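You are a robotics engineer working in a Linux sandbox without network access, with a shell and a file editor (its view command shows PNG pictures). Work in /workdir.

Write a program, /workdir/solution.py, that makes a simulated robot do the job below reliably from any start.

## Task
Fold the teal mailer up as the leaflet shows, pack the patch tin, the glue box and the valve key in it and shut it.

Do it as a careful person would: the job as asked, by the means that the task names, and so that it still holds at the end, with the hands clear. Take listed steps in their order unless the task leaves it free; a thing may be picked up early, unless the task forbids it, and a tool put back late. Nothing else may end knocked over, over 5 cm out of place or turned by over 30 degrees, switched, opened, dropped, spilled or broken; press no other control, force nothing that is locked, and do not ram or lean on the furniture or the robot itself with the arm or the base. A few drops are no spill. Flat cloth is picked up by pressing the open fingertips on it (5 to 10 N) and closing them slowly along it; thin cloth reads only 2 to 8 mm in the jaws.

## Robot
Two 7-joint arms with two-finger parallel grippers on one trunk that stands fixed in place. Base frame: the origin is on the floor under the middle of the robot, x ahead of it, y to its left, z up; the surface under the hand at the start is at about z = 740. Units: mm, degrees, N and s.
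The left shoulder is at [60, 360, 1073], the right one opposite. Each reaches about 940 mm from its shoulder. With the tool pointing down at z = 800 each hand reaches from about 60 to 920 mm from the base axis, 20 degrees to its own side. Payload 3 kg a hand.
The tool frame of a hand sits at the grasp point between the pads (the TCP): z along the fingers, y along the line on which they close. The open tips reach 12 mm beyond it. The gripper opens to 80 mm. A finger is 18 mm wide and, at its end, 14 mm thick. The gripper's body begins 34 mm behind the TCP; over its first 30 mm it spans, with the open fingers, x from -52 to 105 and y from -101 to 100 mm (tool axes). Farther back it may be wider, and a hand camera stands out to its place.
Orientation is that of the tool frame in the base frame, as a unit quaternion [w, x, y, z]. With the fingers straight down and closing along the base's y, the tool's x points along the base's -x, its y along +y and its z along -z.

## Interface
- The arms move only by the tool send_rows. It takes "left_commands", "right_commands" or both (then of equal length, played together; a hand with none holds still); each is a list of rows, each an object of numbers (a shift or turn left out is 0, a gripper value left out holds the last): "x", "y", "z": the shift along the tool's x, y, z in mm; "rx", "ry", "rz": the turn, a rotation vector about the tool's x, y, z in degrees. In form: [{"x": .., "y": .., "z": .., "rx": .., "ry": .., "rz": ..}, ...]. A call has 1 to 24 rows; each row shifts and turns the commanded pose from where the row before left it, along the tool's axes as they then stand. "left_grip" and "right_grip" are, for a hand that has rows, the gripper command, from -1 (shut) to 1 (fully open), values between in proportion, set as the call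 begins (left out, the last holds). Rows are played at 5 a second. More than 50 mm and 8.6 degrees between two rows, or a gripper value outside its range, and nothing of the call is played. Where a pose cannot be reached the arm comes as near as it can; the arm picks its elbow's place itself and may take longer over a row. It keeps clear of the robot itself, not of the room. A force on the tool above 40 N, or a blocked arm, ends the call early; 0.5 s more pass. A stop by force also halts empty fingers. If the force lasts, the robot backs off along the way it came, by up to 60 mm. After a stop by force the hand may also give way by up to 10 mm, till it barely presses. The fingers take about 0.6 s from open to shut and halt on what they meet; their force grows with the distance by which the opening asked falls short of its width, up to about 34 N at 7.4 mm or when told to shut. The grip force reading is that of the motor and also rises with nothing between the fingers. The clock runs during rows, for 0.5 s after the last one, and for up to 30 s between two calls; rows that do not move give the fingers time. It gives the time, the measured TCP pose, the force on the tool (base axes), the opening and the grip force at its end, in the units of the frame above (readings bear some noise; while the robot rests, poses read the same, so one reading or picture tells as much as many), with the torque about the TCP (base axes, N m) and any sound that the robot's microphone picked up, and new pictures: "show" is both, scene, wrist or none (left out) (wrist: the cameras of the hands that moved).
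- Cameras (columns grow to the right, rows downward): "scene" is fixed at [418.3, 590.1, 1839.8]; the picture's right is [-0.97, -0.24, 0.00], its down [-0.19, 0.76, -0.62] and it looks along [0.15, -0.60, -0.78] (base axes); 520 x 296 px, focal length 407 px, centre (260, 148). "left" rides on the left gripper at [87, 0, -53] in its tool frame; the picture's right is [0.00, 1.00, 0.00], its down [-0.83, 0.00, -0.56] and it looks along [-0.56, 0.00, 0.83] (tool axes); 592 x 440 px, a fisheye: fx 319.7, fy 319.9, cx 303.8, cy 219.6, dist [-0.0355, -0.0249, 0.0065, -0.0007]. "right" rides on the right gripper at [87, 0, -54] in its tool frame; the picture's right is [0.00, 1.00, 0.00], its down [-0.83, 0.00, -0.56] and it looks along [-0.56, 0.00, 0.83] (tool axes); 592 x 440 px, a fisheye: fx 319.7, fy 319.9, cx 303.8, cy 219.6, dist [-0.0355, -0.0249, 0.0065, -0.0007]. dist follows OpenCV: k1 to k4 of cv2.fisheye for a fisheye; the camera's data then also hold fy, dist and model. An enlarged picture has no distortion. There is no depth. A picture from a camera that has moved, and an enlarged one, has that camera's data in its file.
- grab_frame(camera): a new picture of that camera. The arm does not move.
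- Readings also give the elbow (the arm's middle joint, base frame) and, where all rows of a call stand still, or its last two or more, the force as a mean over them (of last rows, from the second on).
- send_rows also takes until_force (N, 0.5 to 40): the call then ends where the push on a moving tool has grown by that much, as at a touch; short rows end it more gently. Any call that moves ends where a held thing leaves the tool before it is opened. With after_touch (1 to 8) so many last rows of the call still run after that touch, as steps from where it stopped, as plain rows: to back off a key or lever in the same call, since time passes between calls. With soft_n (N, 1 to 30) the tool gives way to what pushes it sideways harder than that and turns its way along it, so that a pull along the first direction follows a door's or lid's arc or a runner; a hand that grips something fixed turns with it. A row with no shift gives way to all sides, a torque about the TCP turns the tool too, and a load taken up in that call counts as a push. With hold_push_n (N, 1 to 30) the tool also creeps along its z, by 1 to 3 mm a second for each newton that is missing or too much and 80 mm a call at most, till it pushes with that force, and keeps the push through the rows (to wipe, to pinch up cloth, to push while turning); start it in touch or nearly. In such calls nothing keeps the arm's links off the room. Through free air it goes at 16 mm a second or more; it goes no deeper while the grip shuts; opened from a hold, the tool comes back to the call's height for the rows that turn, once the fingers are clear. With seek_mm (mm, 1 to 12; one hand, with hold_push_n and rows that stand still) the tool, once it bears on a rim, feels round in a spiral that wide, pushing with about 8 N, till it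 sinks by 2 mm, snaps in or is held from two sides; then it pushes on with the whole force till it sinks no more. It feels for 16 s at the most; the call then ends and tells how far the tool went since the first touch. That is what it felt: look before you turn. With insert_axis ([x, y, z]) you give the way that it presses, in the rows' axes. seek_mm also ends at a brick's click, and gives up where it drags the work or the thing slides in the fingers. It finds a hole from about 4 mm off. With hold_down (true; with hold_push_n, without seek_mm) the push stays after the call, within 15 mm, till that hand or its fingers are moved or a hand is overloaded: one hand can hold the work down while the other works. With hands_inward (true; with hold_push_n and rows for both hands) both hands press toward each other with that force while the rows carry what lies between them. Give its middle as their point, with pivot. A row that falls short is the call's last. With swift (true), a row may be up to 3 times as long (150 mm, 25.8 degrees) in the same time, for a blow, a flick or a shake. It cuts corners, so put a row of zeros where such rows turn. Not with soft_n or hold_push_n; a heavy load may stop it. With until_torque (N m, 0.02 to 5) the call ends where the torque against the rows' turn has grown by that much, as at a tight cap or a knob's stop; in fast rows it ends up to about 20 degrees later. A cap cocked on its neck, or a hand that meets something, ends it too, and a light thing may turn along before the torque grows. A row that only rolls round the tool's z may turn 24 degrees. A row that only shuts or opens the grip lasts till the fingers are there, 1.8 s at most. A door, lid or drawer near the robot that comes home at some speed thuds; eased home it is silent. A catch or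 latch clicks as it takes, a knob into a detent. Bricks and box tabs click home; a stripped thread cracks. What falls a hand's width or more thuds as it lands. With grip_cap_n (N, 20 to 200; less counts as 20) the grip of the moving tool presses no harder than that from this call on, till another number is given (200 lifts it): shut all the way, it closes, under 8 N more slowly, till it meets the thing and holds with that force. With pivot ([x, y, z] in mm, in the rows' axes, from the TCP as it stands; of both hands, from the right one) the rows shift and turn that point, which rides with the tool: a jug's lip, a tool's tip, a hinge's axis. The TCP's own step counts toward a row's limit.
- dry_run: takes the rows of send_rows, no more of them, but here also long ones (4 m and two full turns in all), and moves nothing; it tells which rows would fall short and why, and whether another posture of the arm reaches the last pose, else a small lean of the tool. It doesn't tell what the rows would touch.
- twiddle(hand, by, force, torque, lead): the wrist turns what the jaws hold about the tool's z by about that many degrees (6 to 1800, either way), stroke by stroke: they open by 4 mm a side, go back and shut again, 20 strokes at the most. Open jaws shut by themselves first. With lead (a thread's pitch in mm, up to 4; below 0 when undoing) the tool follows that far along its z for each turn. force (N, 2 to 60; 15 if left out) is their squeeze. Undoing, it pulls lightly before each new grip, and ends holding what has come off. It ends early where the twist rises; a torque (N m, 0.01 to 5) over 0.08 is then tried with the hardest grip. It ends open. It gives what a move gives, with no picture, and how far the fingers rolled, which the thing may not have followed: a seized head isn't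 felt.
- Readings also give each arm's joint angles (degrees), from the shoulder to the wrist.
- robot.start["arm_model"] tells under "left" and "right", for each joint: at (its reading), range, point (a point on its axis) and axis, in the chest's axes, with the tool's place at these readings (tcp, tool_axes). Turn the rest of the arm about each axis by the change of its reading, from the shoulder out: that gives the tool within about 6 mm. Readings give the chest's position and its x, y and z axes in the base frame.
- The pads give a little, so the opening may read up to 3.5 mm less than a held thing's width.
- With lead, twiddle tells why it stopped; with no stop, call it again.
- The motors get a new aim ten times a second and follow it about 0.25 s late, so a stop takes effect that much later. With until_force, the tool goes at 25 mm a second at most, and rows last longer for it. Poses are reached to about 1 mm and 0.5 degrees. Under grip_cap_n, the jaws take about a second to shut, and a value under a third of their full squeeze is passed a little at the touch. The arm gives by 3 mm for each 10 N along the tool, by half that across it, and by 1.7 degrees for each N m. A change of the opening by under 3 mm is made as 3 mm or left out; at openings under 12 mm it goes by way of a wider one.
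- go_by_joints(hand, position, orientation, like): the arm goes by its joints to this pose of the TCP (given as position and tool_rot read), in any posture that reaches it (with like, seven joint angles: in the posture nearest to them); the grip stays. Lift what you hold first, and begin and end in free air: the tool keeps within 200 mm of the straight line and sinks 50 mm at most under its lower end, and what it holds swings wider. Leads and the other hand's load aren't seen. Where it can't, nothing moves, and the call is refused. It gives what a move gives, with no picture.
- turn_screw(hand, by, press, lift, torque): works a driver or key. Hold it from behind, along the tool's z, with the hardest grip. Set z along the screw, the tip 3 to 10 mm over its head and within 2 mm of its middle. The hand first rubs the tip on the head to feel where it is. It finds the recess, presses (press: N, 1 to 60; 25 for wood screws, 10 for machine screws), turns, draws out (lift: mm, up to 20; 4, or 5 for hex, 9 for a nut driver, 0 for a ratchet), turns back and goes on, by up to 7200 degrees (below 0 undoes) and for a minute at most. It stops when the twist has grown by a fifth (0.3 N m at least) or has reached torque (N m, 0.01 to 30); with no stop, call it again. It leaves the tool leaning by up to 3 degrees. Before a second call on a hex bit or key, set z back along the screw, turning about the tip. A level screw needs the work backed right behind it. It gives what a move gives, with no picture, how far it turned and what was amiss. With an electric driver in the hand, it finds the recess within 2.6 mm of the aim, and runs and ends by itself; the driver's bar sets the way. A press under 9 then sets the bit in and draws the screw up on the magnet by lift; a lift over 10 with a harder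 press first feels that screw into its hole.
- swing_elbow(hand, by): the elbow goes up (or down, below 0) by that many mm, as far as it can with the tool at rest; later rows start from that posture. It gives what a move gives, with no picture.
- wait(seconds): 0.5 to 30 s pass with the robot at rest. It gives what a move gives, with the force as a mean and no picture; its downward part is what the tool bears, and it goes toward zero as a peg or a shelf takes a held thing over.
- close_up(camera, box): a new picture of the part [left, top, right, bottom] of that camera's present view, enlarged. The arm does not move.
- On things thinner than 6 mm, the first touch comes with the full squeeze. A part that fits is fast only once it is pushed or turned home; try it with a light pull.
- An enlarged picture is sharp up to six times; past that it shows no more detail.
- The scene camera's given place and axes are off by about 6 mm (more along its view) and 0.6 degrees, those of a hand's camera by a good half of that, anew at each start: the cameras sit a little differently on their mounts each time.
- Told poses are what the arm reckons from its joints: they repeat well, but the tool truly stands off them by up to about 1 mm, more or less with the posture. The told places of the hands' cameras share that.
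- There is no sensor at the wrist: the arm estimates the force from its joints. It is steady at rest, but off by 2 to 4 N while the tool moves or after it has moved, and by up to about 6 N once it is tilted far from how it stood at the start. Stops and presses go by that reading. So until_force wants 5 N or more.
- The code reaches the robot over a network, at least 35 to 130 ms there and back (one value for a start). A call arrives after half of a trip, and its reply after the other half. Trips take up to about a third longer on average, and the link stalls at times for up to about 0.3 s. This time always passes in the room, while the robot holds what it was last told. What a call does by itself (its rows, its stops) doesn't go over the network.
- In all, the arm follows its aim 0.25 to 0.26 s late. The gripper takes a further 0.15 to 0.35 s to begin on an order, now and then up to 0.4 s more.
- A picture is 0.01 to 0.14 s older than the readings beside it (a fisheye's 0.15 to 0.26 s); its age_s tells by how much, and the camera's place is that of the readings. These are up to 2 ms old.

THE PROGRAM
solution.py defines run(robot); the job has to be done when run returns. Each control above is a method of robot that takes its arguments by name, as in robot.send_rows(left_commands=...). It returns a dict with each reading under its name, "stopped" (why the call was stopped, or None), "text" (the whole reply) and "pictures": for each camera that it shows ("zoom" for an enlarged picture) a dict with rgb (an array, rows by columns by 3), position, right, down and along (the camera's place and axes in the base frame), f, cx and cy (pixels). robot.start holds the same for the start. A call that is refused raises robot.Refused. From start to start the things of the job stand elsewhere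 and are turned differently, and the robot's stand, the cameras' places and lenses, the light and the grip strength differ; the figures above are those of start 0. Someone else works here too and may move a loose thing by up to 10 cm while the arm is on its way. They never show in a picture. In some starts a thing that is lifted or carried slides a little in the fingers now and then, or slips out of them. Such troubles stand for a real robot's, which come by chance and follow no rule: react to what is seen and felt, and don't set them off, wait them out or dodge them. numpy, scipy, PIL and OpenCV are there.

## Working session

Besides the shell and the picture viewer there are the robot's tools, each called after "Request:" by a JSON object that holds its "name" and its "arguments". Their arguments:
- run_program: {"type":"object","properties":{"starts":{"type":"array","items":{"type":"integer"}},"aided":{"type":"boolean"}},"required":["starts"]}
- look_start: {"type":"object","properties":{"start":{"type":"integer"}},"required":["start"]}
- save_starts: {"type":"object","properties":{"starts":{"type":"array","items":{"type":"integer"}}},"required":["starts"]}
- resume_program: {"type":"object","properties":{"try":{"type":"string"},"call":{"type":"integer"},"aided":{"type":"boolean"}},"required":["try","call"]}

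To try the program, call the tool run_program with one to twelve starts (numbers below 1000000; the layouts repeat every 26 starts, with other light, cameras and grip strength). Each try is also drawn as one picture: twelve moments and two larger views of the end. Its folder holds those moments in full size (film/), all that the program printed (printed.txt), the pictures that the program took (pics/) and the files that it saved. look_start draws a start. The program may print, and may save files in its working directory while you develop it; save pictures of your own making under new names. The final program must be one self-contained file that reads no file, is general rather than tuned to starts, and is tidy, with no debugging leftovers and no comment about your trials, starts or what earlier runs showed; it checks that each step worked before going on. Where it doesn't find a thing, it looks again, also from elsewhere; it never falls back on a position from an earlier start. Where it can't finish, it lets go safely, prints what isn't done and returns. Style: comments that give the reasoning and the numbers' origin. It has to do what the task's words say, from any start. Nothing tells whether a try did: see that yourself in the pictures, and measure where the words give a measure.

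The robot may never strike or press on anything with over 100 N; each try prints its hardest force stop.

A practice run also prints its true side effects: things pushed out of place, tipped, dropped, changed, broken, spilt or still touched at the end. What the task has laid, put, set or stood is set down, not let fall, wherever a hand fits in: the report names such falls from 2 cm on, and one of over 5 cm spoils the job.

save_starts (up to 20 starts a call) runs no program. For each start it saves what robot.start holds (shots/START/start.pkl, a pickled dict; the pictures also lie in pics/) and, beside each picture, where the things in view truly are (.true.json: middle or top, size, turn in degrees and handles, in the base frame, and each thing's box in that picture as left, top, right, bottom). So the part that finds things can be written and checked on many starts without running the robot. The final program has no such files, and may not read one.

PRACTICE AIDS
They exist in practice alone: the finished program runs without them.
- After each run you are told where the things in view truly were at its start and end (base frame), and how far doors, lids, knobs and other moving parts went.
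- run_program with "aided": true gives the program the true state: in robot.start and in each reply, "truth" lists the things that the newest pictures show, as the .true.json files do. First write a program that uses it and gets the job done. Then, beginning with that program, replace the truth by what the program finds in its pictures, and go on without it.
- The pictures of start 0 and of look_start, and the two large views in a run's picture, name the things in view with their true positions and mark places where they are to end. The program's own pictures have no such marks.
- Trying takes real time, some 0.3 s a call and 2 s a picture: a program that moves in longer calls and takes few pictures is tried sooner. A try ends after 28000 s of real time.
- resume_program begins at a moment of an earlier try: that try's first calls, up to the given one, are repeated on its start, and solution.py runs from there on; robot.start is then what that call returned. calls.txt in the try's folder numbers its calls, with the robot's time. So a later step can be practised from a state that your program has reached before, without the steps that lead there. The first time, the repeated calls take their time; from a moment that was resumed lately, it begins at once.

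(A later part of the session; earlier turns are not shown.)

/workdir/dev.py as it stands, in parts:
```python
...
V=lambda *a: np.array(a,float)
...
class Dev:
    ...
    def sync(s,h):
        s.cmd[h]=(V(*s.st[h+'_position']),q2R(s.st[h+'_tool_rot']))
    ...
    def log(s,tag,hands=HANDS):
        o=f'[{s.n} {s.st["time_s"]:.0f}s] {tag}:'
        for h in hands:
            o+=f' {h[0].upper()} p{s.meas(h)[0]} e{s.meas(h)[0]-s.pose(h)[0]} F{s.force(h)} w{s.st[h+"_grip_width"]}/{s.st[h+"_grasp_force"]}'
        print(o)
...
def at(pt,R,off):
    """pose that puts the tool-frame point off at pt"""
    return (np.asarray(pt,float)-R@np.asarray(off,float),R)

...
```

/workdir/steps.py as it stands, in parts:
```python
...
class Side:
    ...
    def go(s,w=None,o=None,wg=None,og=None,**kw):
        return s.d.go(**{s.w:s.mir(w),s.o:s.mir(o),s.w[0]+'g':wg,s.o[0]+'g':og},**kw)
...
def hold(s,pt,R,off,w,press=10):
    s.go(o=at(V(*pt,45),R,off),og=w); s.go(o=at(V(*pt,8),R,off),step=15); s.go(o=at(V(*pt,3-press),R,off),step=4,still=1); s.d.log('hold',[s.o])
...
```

Request:
{"name": "run_program", "arguments": {"starts": [15], "aided": true}}

```text
start 15: the program ran to its end; ended at 49 s after 37 calls; force stops 1, the hardest at 40 N; side effects: none; picture: runs/028_start15/film.png
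truly, at the start (base frame, mm): teal mailer middle [571.0, 50.0, 742.0], turned -90.0 degrees; patch tin middle [810.0, 338.0, 748.0], turned 35.0 degrees; teal mailer inside top [575.0, 50.0, 743.0], turned -90.0 degrees; glue box middle [575.0, -290.0, 748.0], turned 49.0 degrees; valve key middle [660.0, -222.0, 748.0], turned -101.0 degrees; teal mailer left inner wall middle [573.0, 232.0, 742.0], turned to -0.0 degrees (shut 90.0, open 0.0); teal mailer left wall top middle [573.0, 200.0, 742.0], turned to -0.0 degrees (shut 90.0, open 0.0); teal mailer left outer wall middle [572.0, 168.0, 742.0], turned to 0.0 degrees (shut 90.0, open 0.0); teal mailer left back ear middle [651.0, 157.0, 741.0], turned to 0.0 degrees (shut 90.0, open 0.0); teal mailer right inner wall middle [570.0, -131.0, 742.0], turned to -0.0 degrees (shut 90.0, open 0.0); teal mailer left front ear middle [493.0, 159.0, 742.0], turned to 0.0 degrees (shut 90.0, open 0.0); teal mailer right wall top middle [570.0, -99.0, 742.0], turned to -0.0 degrees (shut 90.0, open 0.0); teal mailer left lid wing middle [732.0, 147.0, 741.0], turned to 0.0 degrees (shut 90.0, open 0.0); teal mailer right outer wall middle [570.0, -67.0, 742.0], turned to 0.0 degrees (shut 90.0, open 0.0); teal mailer right front ear middle [491.0, -56.0, 742.0], turned to 0.0 degrees (shut 90.0, open 0.0); teal mailer right back ear middle [649.0, -58.0, 741.0], turned to -0.0 degrees (shut 90.0, open 0.0)
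truly, at the end (base frame, mm): teal mailer middle [522.0, 1.0, 742.0], turned -89.0 degrees; patch tin middle [810.0, 338.0, 748.0], turned 35.0 degrees; teal mailer inside top [526.0, 1.0, 743.0], turned -89.0 degrees; glue box middle [575.0, -290.0, 748.0], turned 49.0 degrees; valve key middle [660.0, -222.0, 748.0], turned -101.0 degrees; teal mailer back wall middle [602.0, 2.0, 748.0], turned to 12.9 degrees (shut 90.0, open 0.0); teal mailer front wall middle [442.0, 0.0, 742.0], turned to 1.2 degrees (shut 90.0, open 0.0); teal mailer right front ear middle [444.0, -108.0, 742.0], turned to 0.0 degrees (shut 90.0, open 0.0); teal mailer right outer wall middle [524.0, -117.0, 742.0], turned to 0.6 degrees (shut 90.0, open 0.0); teal mailer left outer wall middle [520.0, 118.0, 742.0], turned to 0.6 degrees (shut 90.0, open 0.0); teal mailer right back ear middle [602.0, -106.0, 748.0], turned to 0.0 degrees (shut 90.0, open 0.0); teal mailer left back ear middle [599.0, 109.0, 748.0], turned to 0.0 degrees (shut 90.0, open 0.0); teal mailer left front ear middle [441.0, 107.0, 742.0], turned to 0.0 degrees (shut 90.0, open 0.0); teal mailer lid middle [679.0, 3.0, 766.0], turned to -0.0 degrees (shut 90.0, open 0.0); teal mailer right wall top middle [524.0, -149.0, 742.0], turned to -0.0 degrees (shut 90.0, open 0.0); teal mailer left wall top middle [520.0, 151.0, 742.0], turned to -0.0 degrees (shut 90.0, open 0.0)
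truly, parts that move: teal mailer left inner wall turns from 90 (shut) to 0 (open) degrees: -0 at the start, -0 to -0 on the way, -0 at the end; teal mailer left wall top turns from 90 (shut) to 0 (open) degrees: -0 at the start, -0 to -0 on the way, -0 at the end; teal mailer left outer wall turns from 90 (shut) to 0 (open) degrees: 0 at the start, 0 to 1.9 on the way, 0.6 at the end; teal mailer left back ear turns from 90 (shut) to 0 (open) degrees: 0 at the start, 0 to 0 on the way, 0 at the end; teal mailer right inner wall turns from 90 (shut) to 0 (open) degrees: -0 at the start, -0 to -0 on the way, 0 at the end; teal mailer left front ear turns from 90 (shut) to 0 (open) degrees: 0 at the start, 0 to 0 on the way, 0 at the end; teal mailer right wall top turns from 90 (shut) to 0 (open) degrees: -0 at the start, -0 to -0 on the way, -0 at the end; teal mailer left lid wing turns from 90 (shut) to 0 (open) degrees: 0 at the start, 0 to 0 on the way, 0 at the end
   T[3]  ([571.0, 50.0, 742.0], -90.0, 0) 
[7 9s] hold: L p[ 0.6 -0.4 14.8] e[ 0.6 -0.4  6.6] F[-5.7  3.1 17.4] w79.9/0.0
[9 13s] drag: L p[-50.4 -51.   14.9] e[ 3.1 -0.6  6.7] F[ 3.7  1.9 15.3] w79.9/0.1
   T[12]  ([529.0, 13.0, 742.0], -89.0, 0) 
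[15 19s] hold: L p[-0.  -0.2 15.1] e[-0.  -0.2  6.9] F[-4.4  4.1 18.3] w79.9/0.0
[17 22s] drag: L p[ -8.9 -14.1  15.1] e[3.1 0.3 6.9] F[ 3.1  2.1 14.1] w79.9/0.2
   T[20]  ([521.0, 2.0, 742.0], -89.0, 0) 
[24 30s] hold: L p[78.2 -0.8 15.8] e[ 0.2 -0.8  9.5] F[-5.8  3.3 22.8] w79.9/0.1
[27 39s] base up: L p[79.4 -1.5 16. ] e[ 1.4 -1.5  9.7] F[-2.4  0.6 19.9] w79.9/0.0 R p[-73.8 -27.5 101.2] e[0.2 0.5 1.1] F[-0.4 -1.  -3.2] w0.0/29.3
   T[28]  ([535.0, 0.0, 775.0], -89.0, 40) F=5.6 B=39.3 lo=1.1 ro=1.0
   T[34]  ([524.0, 1.0, 754.0], -89.0, 14) F=1.3 B=14.0 lo=1.2 ro=1.1
  ! 37 stopped in row 3 (left hand): the force on the tool passed its limit at 40 N (the readings are from after the stop); the commanded pose is now the measured one
[37 49s] short: L p[11.8 -0.1 16.4] e[0. 0. 0.] F[-1.3 -1.2  1.1] w79.9/0.0 R p[-155.9  -27.    10. ] e[ 0.3 -0.   0.6] F[1.8 0.1 0.4] w0.0/29.4
{'left': [10.8, 44.2, 25.6, 108.8, -21.5, 39.0, -130.5], 'right': [109.8, 49.3, -45.3, 150.8, 5.0, -18.4, 73.1]}
ABORT
```

```bash
cd /workdir && ls && cat dev.py && cat steps.py && cat e7.py && cat mk.sh
```

```text
common.py
dev.py
e1.py
e2.py
e3.py
e4.py
e5.py
e6.py
e7.py
kin.py
last.sh
mk.sh
mont.py
pics
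runs
shots
solution.py
start0
steps.py
t1.py
t2.py
t3.py
tab.py
vis.py
import numpy as np, json
from scipy.spatial.transform import Rotation as Rot
np.set_printoptions(precision=1,suppress=True,linewidth=200)
def q2R(q): return Rot.from_quat([q[1],q[2],q[3],q[0]]).as_matrix()
def R2q(R):
    x,y,z,w=Rot.from_matrix(R).as_quat(); return [w,x,y,z]
def Rx(a): return Rot.from_euler('x',a,degrees=True).as_matrix()
def Ry(a): return Rot.from_euler('y',a,degrees=True).as_matrix()
def Rz(a): return Rot.from_euler('z',a,degrees=True).as_matrix()
D=np.diag([-1.,1,-1])
V=lambda *a: np.array(a,float)
sind=lambda a: np.sin(np.radians(a))
cosd=lambda a: np.cos(np.radians(a))
HANDS=('left','right')
SHORT={'front wall':'F','back wall':'B','left front ear':'lfe','right front ear':'rfe','left back ear':'lbe','right back ear':'rbe','left outer wall':'lo','left wall top':'lt','left inner wall':'li','right outer wall':'ro','right wall top':'rt','right inner wall':'ri','lid':'lid','left lid wing':'lw','right lid wing':'rw','tuck flap':'tuck'}
class SystemExit_(Exception): pass
class Dev:
    strict=True
    def joints(s): return {h:s.st[h+'_joint angles'] for h in HANDS}
    def __init__(s,robot):
        s.r=robot; s.st=robot.start; s.cmd={}; s.n=0
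        s.o=V(0,0,0); s.Rb=np.eye(3)
        for h in HANDS: s.sync(h)
    def frame(s,x,y,yaw,z=740.):
        s.o=V(x,y,z); s.Rb=Rz(yaw)
    def sync(s,h):
        s.cmd[h]=(V(*s.st[h+'_position']),q2R(s.st[h+'_tool_rot']))
    def pose(s,h):
        p,R=s.cmd[h]; return s.Rb.T@(p-s.o),s.Rb.T@R
    def meas(s,h):
        return s.Rb.T@(V(*s.st[h+'_position'])-s.o),s.Rb.T@q2R(s.st[h+'_tool_rot'])
    def force(s,h): return s.Rb.T@V(*s.st.get(h+'_mean force',s.st[h+'_ft_force']))
    def go(s,left=None,right=None,step=40,turn=8,lg=None,rg=None,still=0,**kw):
        """left/right: (p,R) or list of them, box frame; lists of both hands are played in step."""
        W={h:([w] if isinstance(w,tuple) else list(w)) for h,w in (('left',left),('right',right)) if w is not None}
        G={'left':lg,'right':rg}
        for h in HANDS:
            if G[h] is not None and h not in W: W[h]=[s.pose(h)]
        m=max(len(w) for w in W.values())
        for h in W: W[h]=[(s.o+s.Rb@np.asarray(p,float),s.Rb@R) for p,R in W[h]]; W[h]+=[W[h][-1]]*(m-len(W[h]))
        cur=dict(s.cmd); P={h:[] for h in W}
        for i in range(m):
            n=1
            for h in W:
                n=max(n,int(np.ceil(np.linalg.norm(W[h][i][0]-cur[h][0])/step-1e-6)),int(np.ceil(np.degrees(Rot.from_matrix(cur[h][1].T@W[h][i][1]).magnitude())/turn-1e-6)))
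            for h in W:
                p0,R0=cur[h];p1,R1=W[h][i];rv=Rot.from_matrix(R0.T@R1).as_rotvec()
                P[h]+=[(p0+(p1-p0)*k/n,R0@Rot.from_rotvec(rv*k/n).as_matrix()) for k in range(1,n+1)]
                cur[h]=W[h][i]
        for h in W: P[h]+=[P[h][-1]]*still
        N=len(P[h]); show=kw.pop('show',None)
        for a in range(0,N,24):
            args=dict(kw)
            for h in W:
                rows=[]
                for p,R in P[h][a:a+24]:
                    p0,R0=s.cmd[h]; d=R0.T@(p-p0); r=np.degrees(Rot.from_matrix(R0.T@R).as_rotvec())
                    rows.append(dict(zip(('x','y','z','rx','ry','rz'),[round(float(t),4) for t in (*d,*r)])))
                    s.cmd[h]=(p,R)
                args[h+'_commands']=rows
                if G[h] is not None: args[h+'_grip']=float(np.clip(G[h]/40-1,-1,1))
            if show and a+24>=N: args['show']=show
            s.st=s.r.send_rows(**args); s.n+=1
            odd=s.odd()
            if odd: print('  !',s.n,odd)
            if s.st['stopped'] or 'out of reach' in s.st['text'] or 'hold_push_n' in kw or 'soft_n' in kw:
                for h in W: s.sync(h)
                if ('out of reach' in s.st['text'] or s.st['stopped'] and 'until_force' not in kw) and s.strict: s.log('short'); print(s.joints()); raise SystemExit_()
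                if s.st['stopped'] or 'out of reach' in s.st['text']: return False
        return True
    def odd(s):
        return ' | '.join(l for l in s.st['text'].split('\n') if not l.startswith(('time_s','left_','right_','chest','left joints allow','right joints allow','truth','stops so far')))[:400]
    def wait(s,t):
        s.st=s.r.wait(seconds=t); s.n+=1
    def log(s,tag,hands=HANDS):
        o=f'[{s.n} {s.st["time_s"]:.0f}s] {tag}:'
        for h in hands:
            o+=f' {h[0].upper()} p{s.meas(h)[0]} e{s.meas(h)[0]-s.pose(h)[0]} F{s.force(h)} w{s.st[h+"_grip_width"]}/{s.st[h+"_grasp_force"]}'
        print(o)
    def truth(s,tag='',cam='scene',only=None):
        T={}
        for c in cam.split(','):
            r=s.r.grab_frame(camera=c); s.n+=1
            T.update({t['name']:t for t in r.get('truth',[])})
        m=T.get('teal mailer')
        print(f'   T[{s.n}] {tag}',(m['centre'],m['yaw'],m['tilt']) if m else None,' '.join(f'{k}={T["teal mailer "+n]["now"]:.1f}' for n,k in SHORT.items() if 'teal mailer '+n in T and (k in only.split() if only else abs(T['teal mailer '+n]['now'])>.5)))
        return T
    def locate(s,cam,tag='',only=None):
        T=s.truth(tag,cam,only); m=T['teal mailer']; A=[];B=[]
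        for n,p in (('',(0,0)),(' inside',(4,0))):
            if 'teal mailer'+n in T: t=T['teal mailer'+n]; A.append(p); B.append((t.get('centre') or t['top'])[:2])
        for n,p in (('front wall',(-51.5,0)),('back wall',(51.5,0)),('left outer wall',(0,88)),('right outer wall',(0,-88))):
            if 'teal mailer '+n in T: A.append(p); B.append(T['teal mailer '+n]['pivot'][:2])
        A=np.array(A,float);B=np.array(B,float); a=A-A.mean(0); b=B-B.mean(0); y0=np.radians(m['yaw']+90); y0=np.array([np.cos(y0),np.sin(y0)])*8000
        yaw=np.degrees(np.arctan2((a[:,0]*b[:,1]-a[:,1]*b[:,0]).sum()+y0[1],(a*b).sum()+y0[0]))
        c=B.mean(0)-Rz(yaw)[:2,:2]@A.mean(0); s.frame(c[0],c[1],yaw); s.T=T; return T
    def ang(s,k):
        n=[a for a,b in SHORT.items() if b==k][0]; return s.T['teal mailer '+n]['now']
def at(pt,R,off):
    """pose that puts the tool-frame point off at pt"""
    return (np.asarray(pt,float)-R@np.asarray(off,float),R)

def Ra(ax,a): return Rot.from_rotvec(np.radians(a)*np.asarray(ax,float)).as_matrix()
Z=V(0,0,1)
def run(robot):
    try: main(robot)
    except SystemExit_: print('ABORT')
M=np.diag([1.,-1,1]); TIP=12.2; FX=8.8; FY=14.
def T(psi,az=0,lean=0): return Ra(np.cross(Z,V(cosd(az),sind(az),0)),lean)@Rz(psi)@D
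FRONT,BACK,RIGHT,LEFT=180,0,-90,90
class Side:
    """w: the working hand, o: the other. Poses are written for w = right and mirrored for w = left."""
    def __init__(s,d,w): s.d=d; s.w=w; s.o='left' if w=='right' else 'right'; s.m=np.eye(3) if w=='right' else M
    def mir(s,x):
        if x is None: return None
        if isinstance(x,tuple): return (s.m@x[0],s.m@x[1]@s.m)
        return [s.mir(y) for y in x]
    def go(s,w=None,o=None,wg=None,og=None,**kw):
        return s.d.go(**{s.w:s.mir(w),s.o:s.mir(o),s.w[0]+'g':wg,s.o[0]+'g':og},**kw)
    def pose(s,k): return s.mir(s.d.pose(getattr(s,k)))
    def shift(s,k,*dp,**kw):
        p,R=s.pose(k); return s.go(**{k:(p+V(*dp),R)},**kw)
def hold(s,pt,R,off,w,press=10):
    s.go(o=at(V(*pt,45),R,off),og=w); s.go(o=at(V(*pt,8),R,off),step=15); s.go(o=at(V(*pt,3-press),R,off),step=4,still=1); s.d.log('hold',[s.o])
def unhold(s,up=45):
    s.shift('o',0,0,16,step=6); s.shift('o',0,0,up-6)
def drag(d,x,y,yaw,psi=-180):
    s=Side(d,'right')
    for k in range(3):
        dp=d.Rb.T@(V(x,y,740)-d.o); dy=yaw-np.degrees(np.arctan2(d.Rb[1,0],d.Rb[0,0]))
        if np.linalg.norm(dp)<4 and abs(dy)<2: return
        R=T(psi); hold(s,(0,0),R,(0,0,TIP),80,7)
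        p0,R0=d.meas('left'); p,_=d.pose('left')
        d.go(left=(p+dp,Rz(dy)@R),step=6,turn=3,still=1)
        e=p0+dp-d.meas('left')[0]; e[2]=0
        d.go(left=(p+dp+e,Rz(dy)@R),step=3,still=1); d.log('drag',['left'])
        q=d.meas('left')[0]; d.go(left=(V(q[0],q[1],TIP+6),Rz(dy)@R),step=4); s.shift('o',0,0,60)
        d.locate('left')
def wall_pose(hu,r,a,R,v,gap=0,s=15):
    """closed fingers leaning to the front carry the edge of a panel that turns about u = hu"""
    e=V(-cosd(a),0,sind(a)); n=V(-sind(a),0,-cosd(a))
    return at(V(hu,v,1.5)+r*e+(1.5+gap)*n,R,(-FX,0,TIP-s))
def first_bends(d):
    s=Side(d,'right'); R=T(0,FRONT,35); v=-28
    RL=T(-180,BACK,8); off=(FX,0,TIP)
    P=lambda a,gap=0: wall_pose(51.5,160,a,R,v,gap)
    s.go(w=(V(-190,-150,120),T(0)),wg=0)
    hold(s,(85,0),RL,off,80)
    p=P(0,10)[0]; s.go(w=[(p+V(-30,0,60),R),(p+V(-30,0,0),R)]); s.go(w=P(0,10),step=10)
    s.go(w=[P(a) for a in range(0,43,3)],still=1); d.log('base up'); d.truth('','right')
    s.go(w=[P(a) for a in range(42,5,-3)]); s.shift('w',-40,0,0); unhold(s,60)
    d.locate('right,left')
    hold(s,(20,0),RL,off,80); d.locate('right')
    P=lambda a,gap=0: wall_pose(-51.5,57,a,R,v,gap)
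    p=P(0,10)[0]; s.go(w=(p+V(-30,0,0),R)); s.go(w=P(0,10),step=10)
    s.go(w=[P(a) for a in range(0,46,5)],still=1); d.log('F up'); d.truth('','right')
    s.go(w=[P(a) for a in range(45,4,-5)]); s.shift('w',-30,0,0); s.shift('w',0,-60,120); d.locate('right')
RB=T(-90,RIGHT,45)
def lid_pose(a,gap=0,r=180):
    e=V(cosd(a),0,sind(a)); n=V(sind(a),0,-cosd(a)); sl=np.interp(a,(60,100),(15,28))
    pts=np.array([(x,y,z) for y in (-FY,FY) for x,z in ((FX,TIP-sl),(FX,TIP),(-FX,TIP))])@RB.T
    p=V(51.5,-71.5,1.5)+r*e; p[1]-=(RB@V(FX,0,TIP-sl))[1]
    return (p+n*(1.5+gap-(pts@n).min()),RB)
def back_wall(d):
    s=Side(d,'right')
    p=lid_pose(17,10)[0]
    s.go(w=(V(-50,-230,150),T(-45,RIGHT,25))); s.go(w=(V(p[0],-200,130),RB)); s.go(w=(p+V(0,-45,0),RB)); s.go(w=(p,RB),step=15)
    s.go(w=[lid_pose(a) for a in range(20,81,5)],still=1); d.log('B 80'); d.truth('','right')
    s.go(w=[lid_pose(a) for a in range(80,29,-5)]); unhold(s,70); d.locate('right')
    s.go(o=(V(0,172,85),T(-90,LEFT,10)),og=60)
    hold(s,(0,172),T(-90,LEFT,10),(FX,0,TIP),60)
    s.go(w=[lid_pose(a) for a in range(35,136,5)],still=1); d.log('B 135'); d.truth('','right')
    s.go(w=[lid_pose(a) for a in range(135,178,3)],still=1); d.log('B 177'); d.truth('','right')
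    s.go(w=[lid_pose(a) for a in range(175,74,-5)]); s.shift('w',0,-90,0); d.locate('right')
def main(robot):
    d=Dev(robot); d.locate('left,right,scene')
    d.go(left=(V(0,100,200),T(-90)),right=(V(-120,-250,200),D))
    drag(d,450+70,0,0)
    first_bends(d); back_wall(d)
#!/bin/bash
cat dev.py "$@" > solution.py
```

```bash
cd /workdir && cat kin.py && cat vis.py && cat mont.py && ls runs && ls runs/028* && cat runs/028*/printed.txt | tail -40
```

```text
import numpy as np, pickle
from scipy.spatial.transform import Rotation as Rot
from dev import *
_s=pickle.load(open('/workdir/shots/7/start.pkl','rb')); AM=_s['arm_model']; CH=V(0,0,1073)
def rod(a,t):
    K=np.array([[0,-a[2],a[1]],[a[2],0,-a[0]],[-a[1],a[0],0]]); return np.eye(3)+np.sin(t)*K+(1-np.cos(t))*K@K
def fk(h,q):
    m=AM[h]; R=np.eye(3); t=np.zeros(3); P=[];A=[]
    for i in range(7):
        p=V(*m['point'][i]); a=V(*m['axis'][i]); a/=np.linalg.norm(a)
        P.append(R@p+t+CH); A.append(R@a)
        r=rod(a,np.radians(q[i]-m['at'][i])); t=t+R@(p-r@p); R=R@r
    return R@V(*m['tcp'])+t+CH, R@np.array(m['tool_axes']).T, np.array(P), np.array(A)
def ik(h,p,R,q0,null=None,n=200):
    q=np.array(q0,float); lim=np.array(AM[h]['range'])
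    for it in range(n):
        pc,Rc,P,A=fk(h,q)
        e=np.r_[(p-pc)/300,Rot.from_matrix(R@Rc.T).as_rotvec()]
        J=np.r_[np.cross(A,pc-P).T/300,A.T]
        Ji=J.T@np.linalg.inv(J@J.T+1e-4*np.eye(6))
        dq=Ji@e
        if null is not None and it<n-20:
            dq+=(np.eye(7)-Ji@J)@np.radians(null-q)*.3
        dq*=min(1,.3/max(1e-9,abs(dq).max()))
        q=np.clip(q+np.degrees(dq),lim[:,0]+2,lim[:,1]-2)
        if np.linalg.norm(e)<1e-4 and abs(dq).max()<1e-3: break
    return q,np.linalg.norm(e)
def caps(h,q):
    p,R,P,A=fk(h,q); E,W=P[3],P[4]; f=A[4]*np.sign(A[4]@(W-E))
    z=R[:,2]; j7=p-z*((p-W)@z)
    return {'upper':(P[0],P[2],60),'elbow':(E-A[3]*60,E+A[3]*60,60),'fore':(W-f*384,W-f*200,60),'fore2':(W-f*200,W,55),
     'w6':(W-A[5]*60,W+A[5]*60,55),'l7':(j7-z*50,p-z*100,45),
     'hand':(p-z*62-R[:,1]*75,p-z*62+R[:,1]*75,30),'cam':(p-z*55+R[:,0]*40,p-z*55+R[:,0]*87,22)}
def segd(a,b,c,d):
    t=np.linspace(0,1,25)[:,None]; X=a+(b-a)*t; u=d-c
    s=np.clip((X-c)@u/(u@u),0,1)[:,None]; return np.linalg.norm(X-c-s*u,axis=1).min()
def clear(ql,qr,k=3):
    L,Rr=caps('left',ql),caps('right',qr)
    return sorted((round(segd(*a[:2],*b[:2])-a[2]-b[2]),i,j) for i,a in L.items() for j,b in Rr.items())[:k]
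QL=V(20,0,0,125,0,55,20); QR=V(20,0,0,125,0,55,20)
if __name__=='__main__':
    import json
    for s in json.load(open('runs/019_start16/stops.json')):
        ql,qr=s['left_joint angles'],s['right_joint angles']
        print(fk('left',ql)[0]-s['left_position'],fk('right',qr)[0]-s['right_position'],clear(ql,qr,4),s['left_ft_force'])
    o=V(579.7,-29.1,740)
    def t(pl,RL,pr,RR):
        ql,el=ik('left',o+pl,RL,QL,QL); qr,er=ik('right',o+pr,RR,QR,QR); print(ql,qr,round(el,3),round(er,3),clear(ql,qr))
    t(V(30,-20,60),Rx(-10)@Ry(8)@Rz(-180)@D,V(-130,-30,60),D)
    t(V(5,45,15),Rx(-20)@Rz(-90)@D,V(-15,-35,15),Ry(-3)@Rz(90)@D)
    t(V(130,-10,15),Rx(-25)@Ry(10)@Rz(-180)@D,V(-15,-35,15),Ry(-3)@Rz(90)@D)
    t(V(0,60,15),Rx(-15)@D,V(0,-150,15),D)
import numpy as np, json, cv2
from PIL import Image
def load(f):
    f=f.replace('.png','')
    p=json.load(open(f+'.json'))
    for k in ('position','right','down','along'): p[k]=np.array(p[k],float)
    p['rgb']=np.array(Image.open(f+'.png').convert('RGB'))
    return p
def project(pic,P):
    d=np.asarray(P,float)-pic['position']
    x,y,z=d@pic['right'],d@pic['down'],d@pic['along']
    if pic.get('model')=='fisheye':
        r=np.maximum(np.hypot(x,y),1e-9);th=np.arctan2(r,z);k=pic['dist']
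        td=th*(1+k[0]*th**2+k[1]*th**4+k[2]*th**6+k[3]*th**8)
        return np.stack([pic['cx']+pic['f']*td*x/r,pic['cy']+pic['fy']*td*y/r],-1)
    z=np.maximum(z,1e-6)
    return np.stack([pic['cx']+pic['f']*x/z,pic['cy']+pic.get('fy',pic['f'])*y/z],-1)
def ortho(pic,c,yaw,ur,vr,z,s):
    u=np.arange(ur[0],ur[1],1/s);v=np.arange(vr[0],vr[1],1/s)
    U,V=np.meshgrid(u,v,indexing='ij')
    a=np.radians(yaw)
    P=np.stack([c[0]+U*np.cos(a)-V*np.sin(a),c[1]+U*np.sin(a)+V*np.cos(a),U*0+z],-1)
    m=project(pic,P).astype(np.float32)
    return cv2.remap(pic['rgb'],m[...,0],m[...,1],cv2.INTER_CUBIC)
import sys
from PIL import Image, ImageDraw
def mont(files,out,cols=3,w=None,rot=0):
    ims=[Image.open(f).convert('RGB').rotate(rot) for f in files]
    if w: ims=[i.resize((w,int(i.height*w/i.width)),Image.LANCZOS) for i in ims]
    W=max(i.width for i in ims);H=max(i.height for i in ims)
    M=Image.new('RGB',(W*cols,H*((len(ims)+cols-1)//cols)))
    for k,i in enumerate(ims):
        ImageDraw.Draw(i).text((3,3),files[k].split('/')[-1],fill=(255,255,0))
        M.paste(i,((k%cols)*W,(k//cols)*H))
    M.save(out)
if __name__=='__main__':
    mont(sys.argv[4:],sys.argv[1],int(sys.argv[2]),int(sys.argv[3]) or None)
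003_start7
004_start7
005_start7
006_start7
007_start7
008_start7
009_start7
010_start7
011_start7
012_start7
013_start7
014_start7
015_start7
016_start7
017_start7
018_start7
019_start16
020_start7
021_start7
022_start7
023_start7
024_start7
025_start7
026_start7
027_start7
028_start15
calls.txt
film
film.png
pics
printed.txt
solution.py
   T[3]  ([571.0, 50.0, 742.0], -90.0, 0) 
[7 9s] hold: L p[ 0.6 -0.4 14.8] e[ 0.6 -0.4  6.6] F[-5.7  3.1 17.4] w79.9/0.0
[9 13s] drag: L p[-50.4 -51.   14.9] e[ 3.1 -0.6  6.7] F[ 3.7  1.9 15.3] w79.9/0.1
   T[12]  ([529.0, 13.0, 742.0], -89.0, 0) 
[15 19s] hold: L p[-0.  -0.2 15.1] e[-0.  -0.2  6.9] F[-4.4  4.1 18.3] w79.9/0.0
[17 22s] drag: L p[ -8.9 -14.1  15.1] e[3.1 0.3 6.9] F[ 3.1  2.1 14.1] w79.9/0.2
   T[20]  ([521.0, 2.0, 742.0], -89.0, 0) 
[24 30s] hold: L p[78.2 -0.8 15.8] e[ 0.2 -0.8  9.5] F[-5.8  3.3 22.8] w79.9/0.1
[27 39s] base up: L p[79.4 -1.5 16. ] e[ 1.4 -1.5  9.7] F[-2.4  0.6 19.9] w79.9/0.0 R p[-73.8 -27.5 101.2] e[0.2 0.5 1.1] F[-0.4 -1.  -3.2] w0.0/29.3
   T[28]  ([535.0, 0.0, 775.0], -89.0, 40) F=5.6 B=39.3 lo=1.1 ro=1.0
   T[34]  ([524.0, 1.0, 754.0], -89.0, 14) F=1.3 B=14.0 lo=1.2 ro=1.1
  ! 37 stopped in row 3 (left hand): the force on the tool passed its limit at 40 N (the readings are from after the stop); the commanded pose is now the measured one
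[37 49s] short: L p[11.8 -0.1 16.4] e[0. 0. 0.] F[-1.3 -1.2  1.1] w79.9/0.0 R p[-155.9  -27.    10. ] e[ 0.3 -0.   0.6] F[1.8 0.1 0.4] w0.0/29.4
{'left': [10.8, 44.2, 25.6, 108.8, -21.5, 39.0, -130.5], 'right': [109.8, 49.3, -45.3, 150.8, 5.0, -18.4, 73.1]}
ABORT
```

View /workdir/runs/028_start15/film.png

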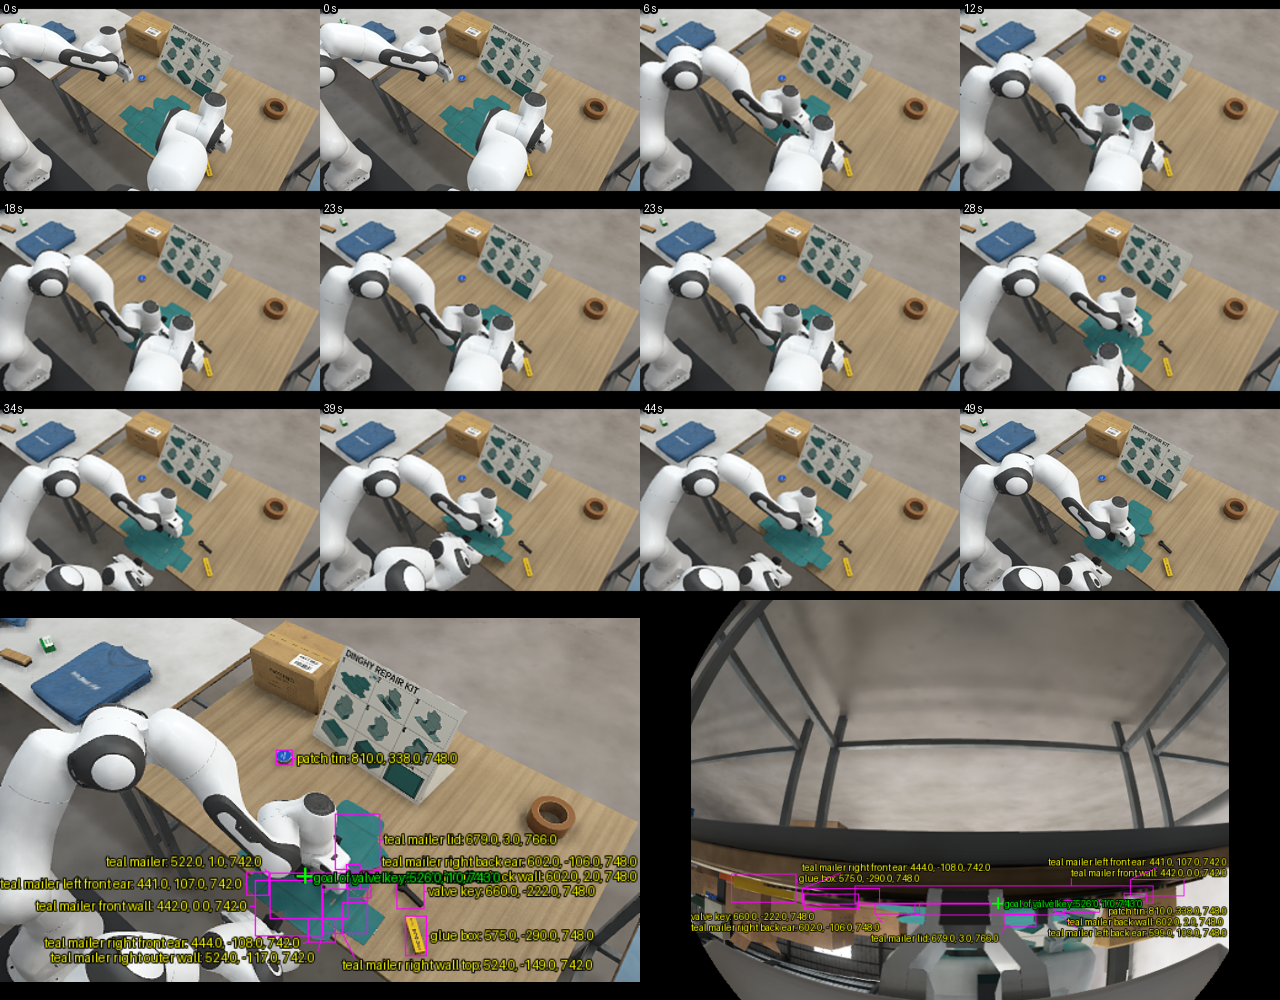

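```bash
cd /workdir && ls pics start0/pics runs/028_start15/film runs/028_start15/pics; cat runs/028_start15/calls.txt | cut -c1-150; cat shots/15/pics/000_scene.true.json | head -c 5000
```

```text
pics:
all_scene.png
m.png
m2.png
o.png

runs/028_start15/film:
00_0s.png
01_0s.png
02_6s.png
03_12s.png
04_18s.png
05_23s.png
06_23s.png
07_28s.png
08_34s.png
09_39s.png
10_44s.png
11_49s.png

runs/028_start15/pics:
000_left.json
000_left.png
000_right.json
000_right.png
000_scene.json
000_scene.png
001_left.json
001_left.png
002_right.json
002_right.png
003_scene.json
003_scene.png
014_left.json
014_left.png
024_left.json
024_left.png
034_right.json
034_right.png
041_right.json
041_right.png
042_left.json
042_left.png

start0/pics:
000_left.json
000_left.png
000_right.json
000_right.png
000_scene.json
000_scene.png
1 0.1 s grab_frame
2 0.2 s grab_frame
3 0.3 s grab_frame
4 3.3 s send_rows
5 6.3 s send_rows
6 7.5 s send_rows
7 8.9 s send_rows
8 12.3 s send_rows
9 13.3 s send_rows
10 14.5 s send_rows
11 15.5 s send_rows
12 15.6 s grab_frame
13 16.4 s send_rows
14 17.6 s send_rows
15 19.0 s send_rows
16 20.4 s send_rows
17 21.6 s send_rows
18 22.8 s send_rows
19 23.8 s send_rows
20 23.9 s grab_frame
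21 25.3 s send_rows
22 26.9 s send_rows
23 28.1 s send_rows
24 29.7 s send_rows
25 33.7 s send_rows
26 34.9 s send_rows
27 38.7 s send_rows
28 38.8 s grab_frame
29 42.0 s send_rows
30 42.8 s send_rows
31 44.0 s send_rows
32 45.0 s send_rows
33 45.0 s grab_frame
34 45.2 s grab_frame
35 46.2 s send_rows
36 47.4 s send_rows
37 48.6 s send_rows
{"time_s": 0.0, "things": [{"name": "teal mailer", "centre": [571.0, 50.0, 742.0], "size": [176.0, 103.0, 3.0], "yaw": -90.0, "tilt": 0, "foot_top_z": [740.0, 743.0], "box": [218, 173, 263, 219]}, {"name": "patch tin", "centre": [810.0, 338.0, 748.0], "size": [50.0, 50.0, 16.0], "yaw": 35.0, "tilt": 0, "foot_top_z": [740.0, 756.0], "box": [224, 107, 237, 119]}, {"name": "teal mailer inside", "top": [575.0, 50.0, 743.0], "size": [132.0, 76.0], "yaw": -90.0}, {"name": "glue box", "centre": [575.0, -290.0, 748.0], "size": [90.0, 24.0, 16.0], "yaw": 49.0, "tilt": 0, "foot_top_z": [740.0, 756.0], "box": [334, 244, 346, 274]}, {"name": "valve key", "centre": [660.0, -222.0, 748.0], "size": [84.0, 28.0, 16.0], "yaw": -101.0, "tilt": 0, "foot_top_z": [740.0, 756.0], "box": [334, 228, 344, 236]}, {"name": "teal mailer left inner wall", "centre": [573.0, 232.0, 742.0], "handles": [[573.0, 253.0, 742.0]], "moves": "turns", "axis": [1.0, -0.01, 0.0], "pivot": [573.0, 204.0, 742.0], "now": -0.0, "shut_open": [90.0, 0.0], "box": [194, 156, 224, 182]}, {"name": "teal mailer left wall top", "centre": [573.0, 200.0, 742.0], "moves": "turns", "axis": [1.0, -0.01, 0.0], "pivot": [573.0, 197.0, 742.0], "now": -0.0, "shut_open": [90.0, 0.0], "box": [204, 164, 225, 183]}, {"name": "teal mailer left outer wall", "centre": [572.0, 168.0, 742.0], "moves": "turns", "axis": [1.0, -0.01, 0.0], "pivot": [572.0, 139.0, 742.0], "now": 0.0, "shut_open": [90.0, 0.0],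 "box": [205, 164, 238, 193]}, {"name": "teal mailer left back ear", "centre": [651.0, 157.0, 741.0], "handles": [[648.0, 174.0, 742.0]], "moves": "turns", "axis": [1.0, -0.01, 0.0], "pivot": [653.0, 135.0, 741.0], "now": 0.0, "shut_open": [90.0, 0.0], "box": [230, 159, 249, 173]}, {"name": "teal mailer right inner wall", "centre": [570.0, -131.0, 742.0], "handles": [[570.0, -152.0, 742.0]], "moves": "turns", "axis": [-1.0, 0.01, 0.0], "pivot": [570.0, -103.0, 742.0], "now": -0.0, "shut_open": [90.0, 0.0]}, {"name": "teal mailer left front ear", "centre": [493.0, 159.0, 742.0], "handles": [[497.0, 175.0, 742.0]], "moves": "turns", "axis": [1.0, -0.01, 0.0], "pivot": [491.0, 136.0, 742.0], "now": 0.0, "shut_open": [90.0, 0.0], "box": [200, 187, 218, 205]}, {"name": "teal mailer right wall top", "centre": [570.0, -99.0, 742.0], "moves": "turns", "axis": [-1.0, 0.01, 0.0], "pivot": [570.0, -96.0, 742.0], "now": -0.0, "shut_open": [90.0, 0.0]}, {"name": "teal mailer left lid wing", "centre": [732.0, 147.0, 741.0], "handles": [[742.0, 167.0, 741.0]], "moves": "turns", "axis": [1.0, -0.01, 0.0], "pivot": [730.0, 126.0, 741.0], "now": 0.0, "shut_open": [90.0, 0.0], "box": [249, 144, 268, 163]}, {"name": "teal mailer right outer wall", "centre": [570.0, -67.0, 742.0], "moves": "turns", "axis": [-1.0, 0.01, 0.0], "pivot": [571.0, -38.0, 742.0], "now": 0.0, "shut_open": [90.0, 0.0]}, {"name": "teal mailer right front ear", "centre": [491.0, -56.0, 742.0], "handles": [[495.0, -73.0, 742.0]], "moves": "turns", "axis": [-1.0, 0.01, 0.0], "pivot": [489.0, -34.0, 742.0], "now": 0.0, "shut_open": [90.0, 0.0], "box": [247, 229, 257, 240]}, {"name": "teal mailer right back ear", "centre": [649.0, -58.0, 741.0], "handles": [[645.0, -75.0, 741.0]], "moves": "turns", "axis": [-1.0, 0.01, 0.0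], "pivot": [652.0, -35.0, 741.0], "now": -0.0, "shut_open": [90.0, 0.0]}]}
```

```bash
cd /workdir && python - <<'E'
import re
s=open('steps.py').read()
s=s.replace("""s.go(o=at(V(*pt,8),R,off),step=15); s.go(o=at(V(*pt,3-press),R,off),step=4,still=1); s.d.log('hold',[s.o])""","""s.go(o=at(V(*pt,z0),R,off),step=15)
    s.go(o=[at(V(*pt,z),R,off) for z in list(np.arange(z0-3,4.5,-3))+[4,3,3,2,0]+list(np.linspace(-2,3-press,3))],still=1,retry=2); s.d.log('hold',[s.o])""").replace("def hold(s,pt,R,off,w,press=10):","def hold(s,pt,R,off,w,press=10,z0=8):")
s=s.replace("hold(s,(20,0),RL,off,80)","hold(s,(20,0),RL,off,80,z0=14)")
open('steps.py','w').write(s)
s=open('dev.py').read()
s=s.replace("""        N=len(P[h]); show=kw.pop('show',None)
        for a in range(0,N,24):
""","""        N=len(P[h]); show=kw.pop('show',None); retry=kw.pop('retry',0); a=-24
        while a+24<N:
            a+=24
""").replace("""                for h in W: s.sync(h)
                if (""","""                for h in W: s.sync(h)
                m=re.search(r'stopped in row (\\d+)',s.st['text'])
                if retry and m: retry-=1; a+=max(0,int(m[1])-2)-24; continue
                if (""").replace("import numpy as np, json","import numpy as np, json, re")
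open('dev.py','w').write(s)
E
./mk.sh steps.py e7.py; cat last.sh
```

```text
#!/bin/bash
d=$(ls -d /workdir/runs/* | tail -1); echo $d; cat $d/printed.txt
```

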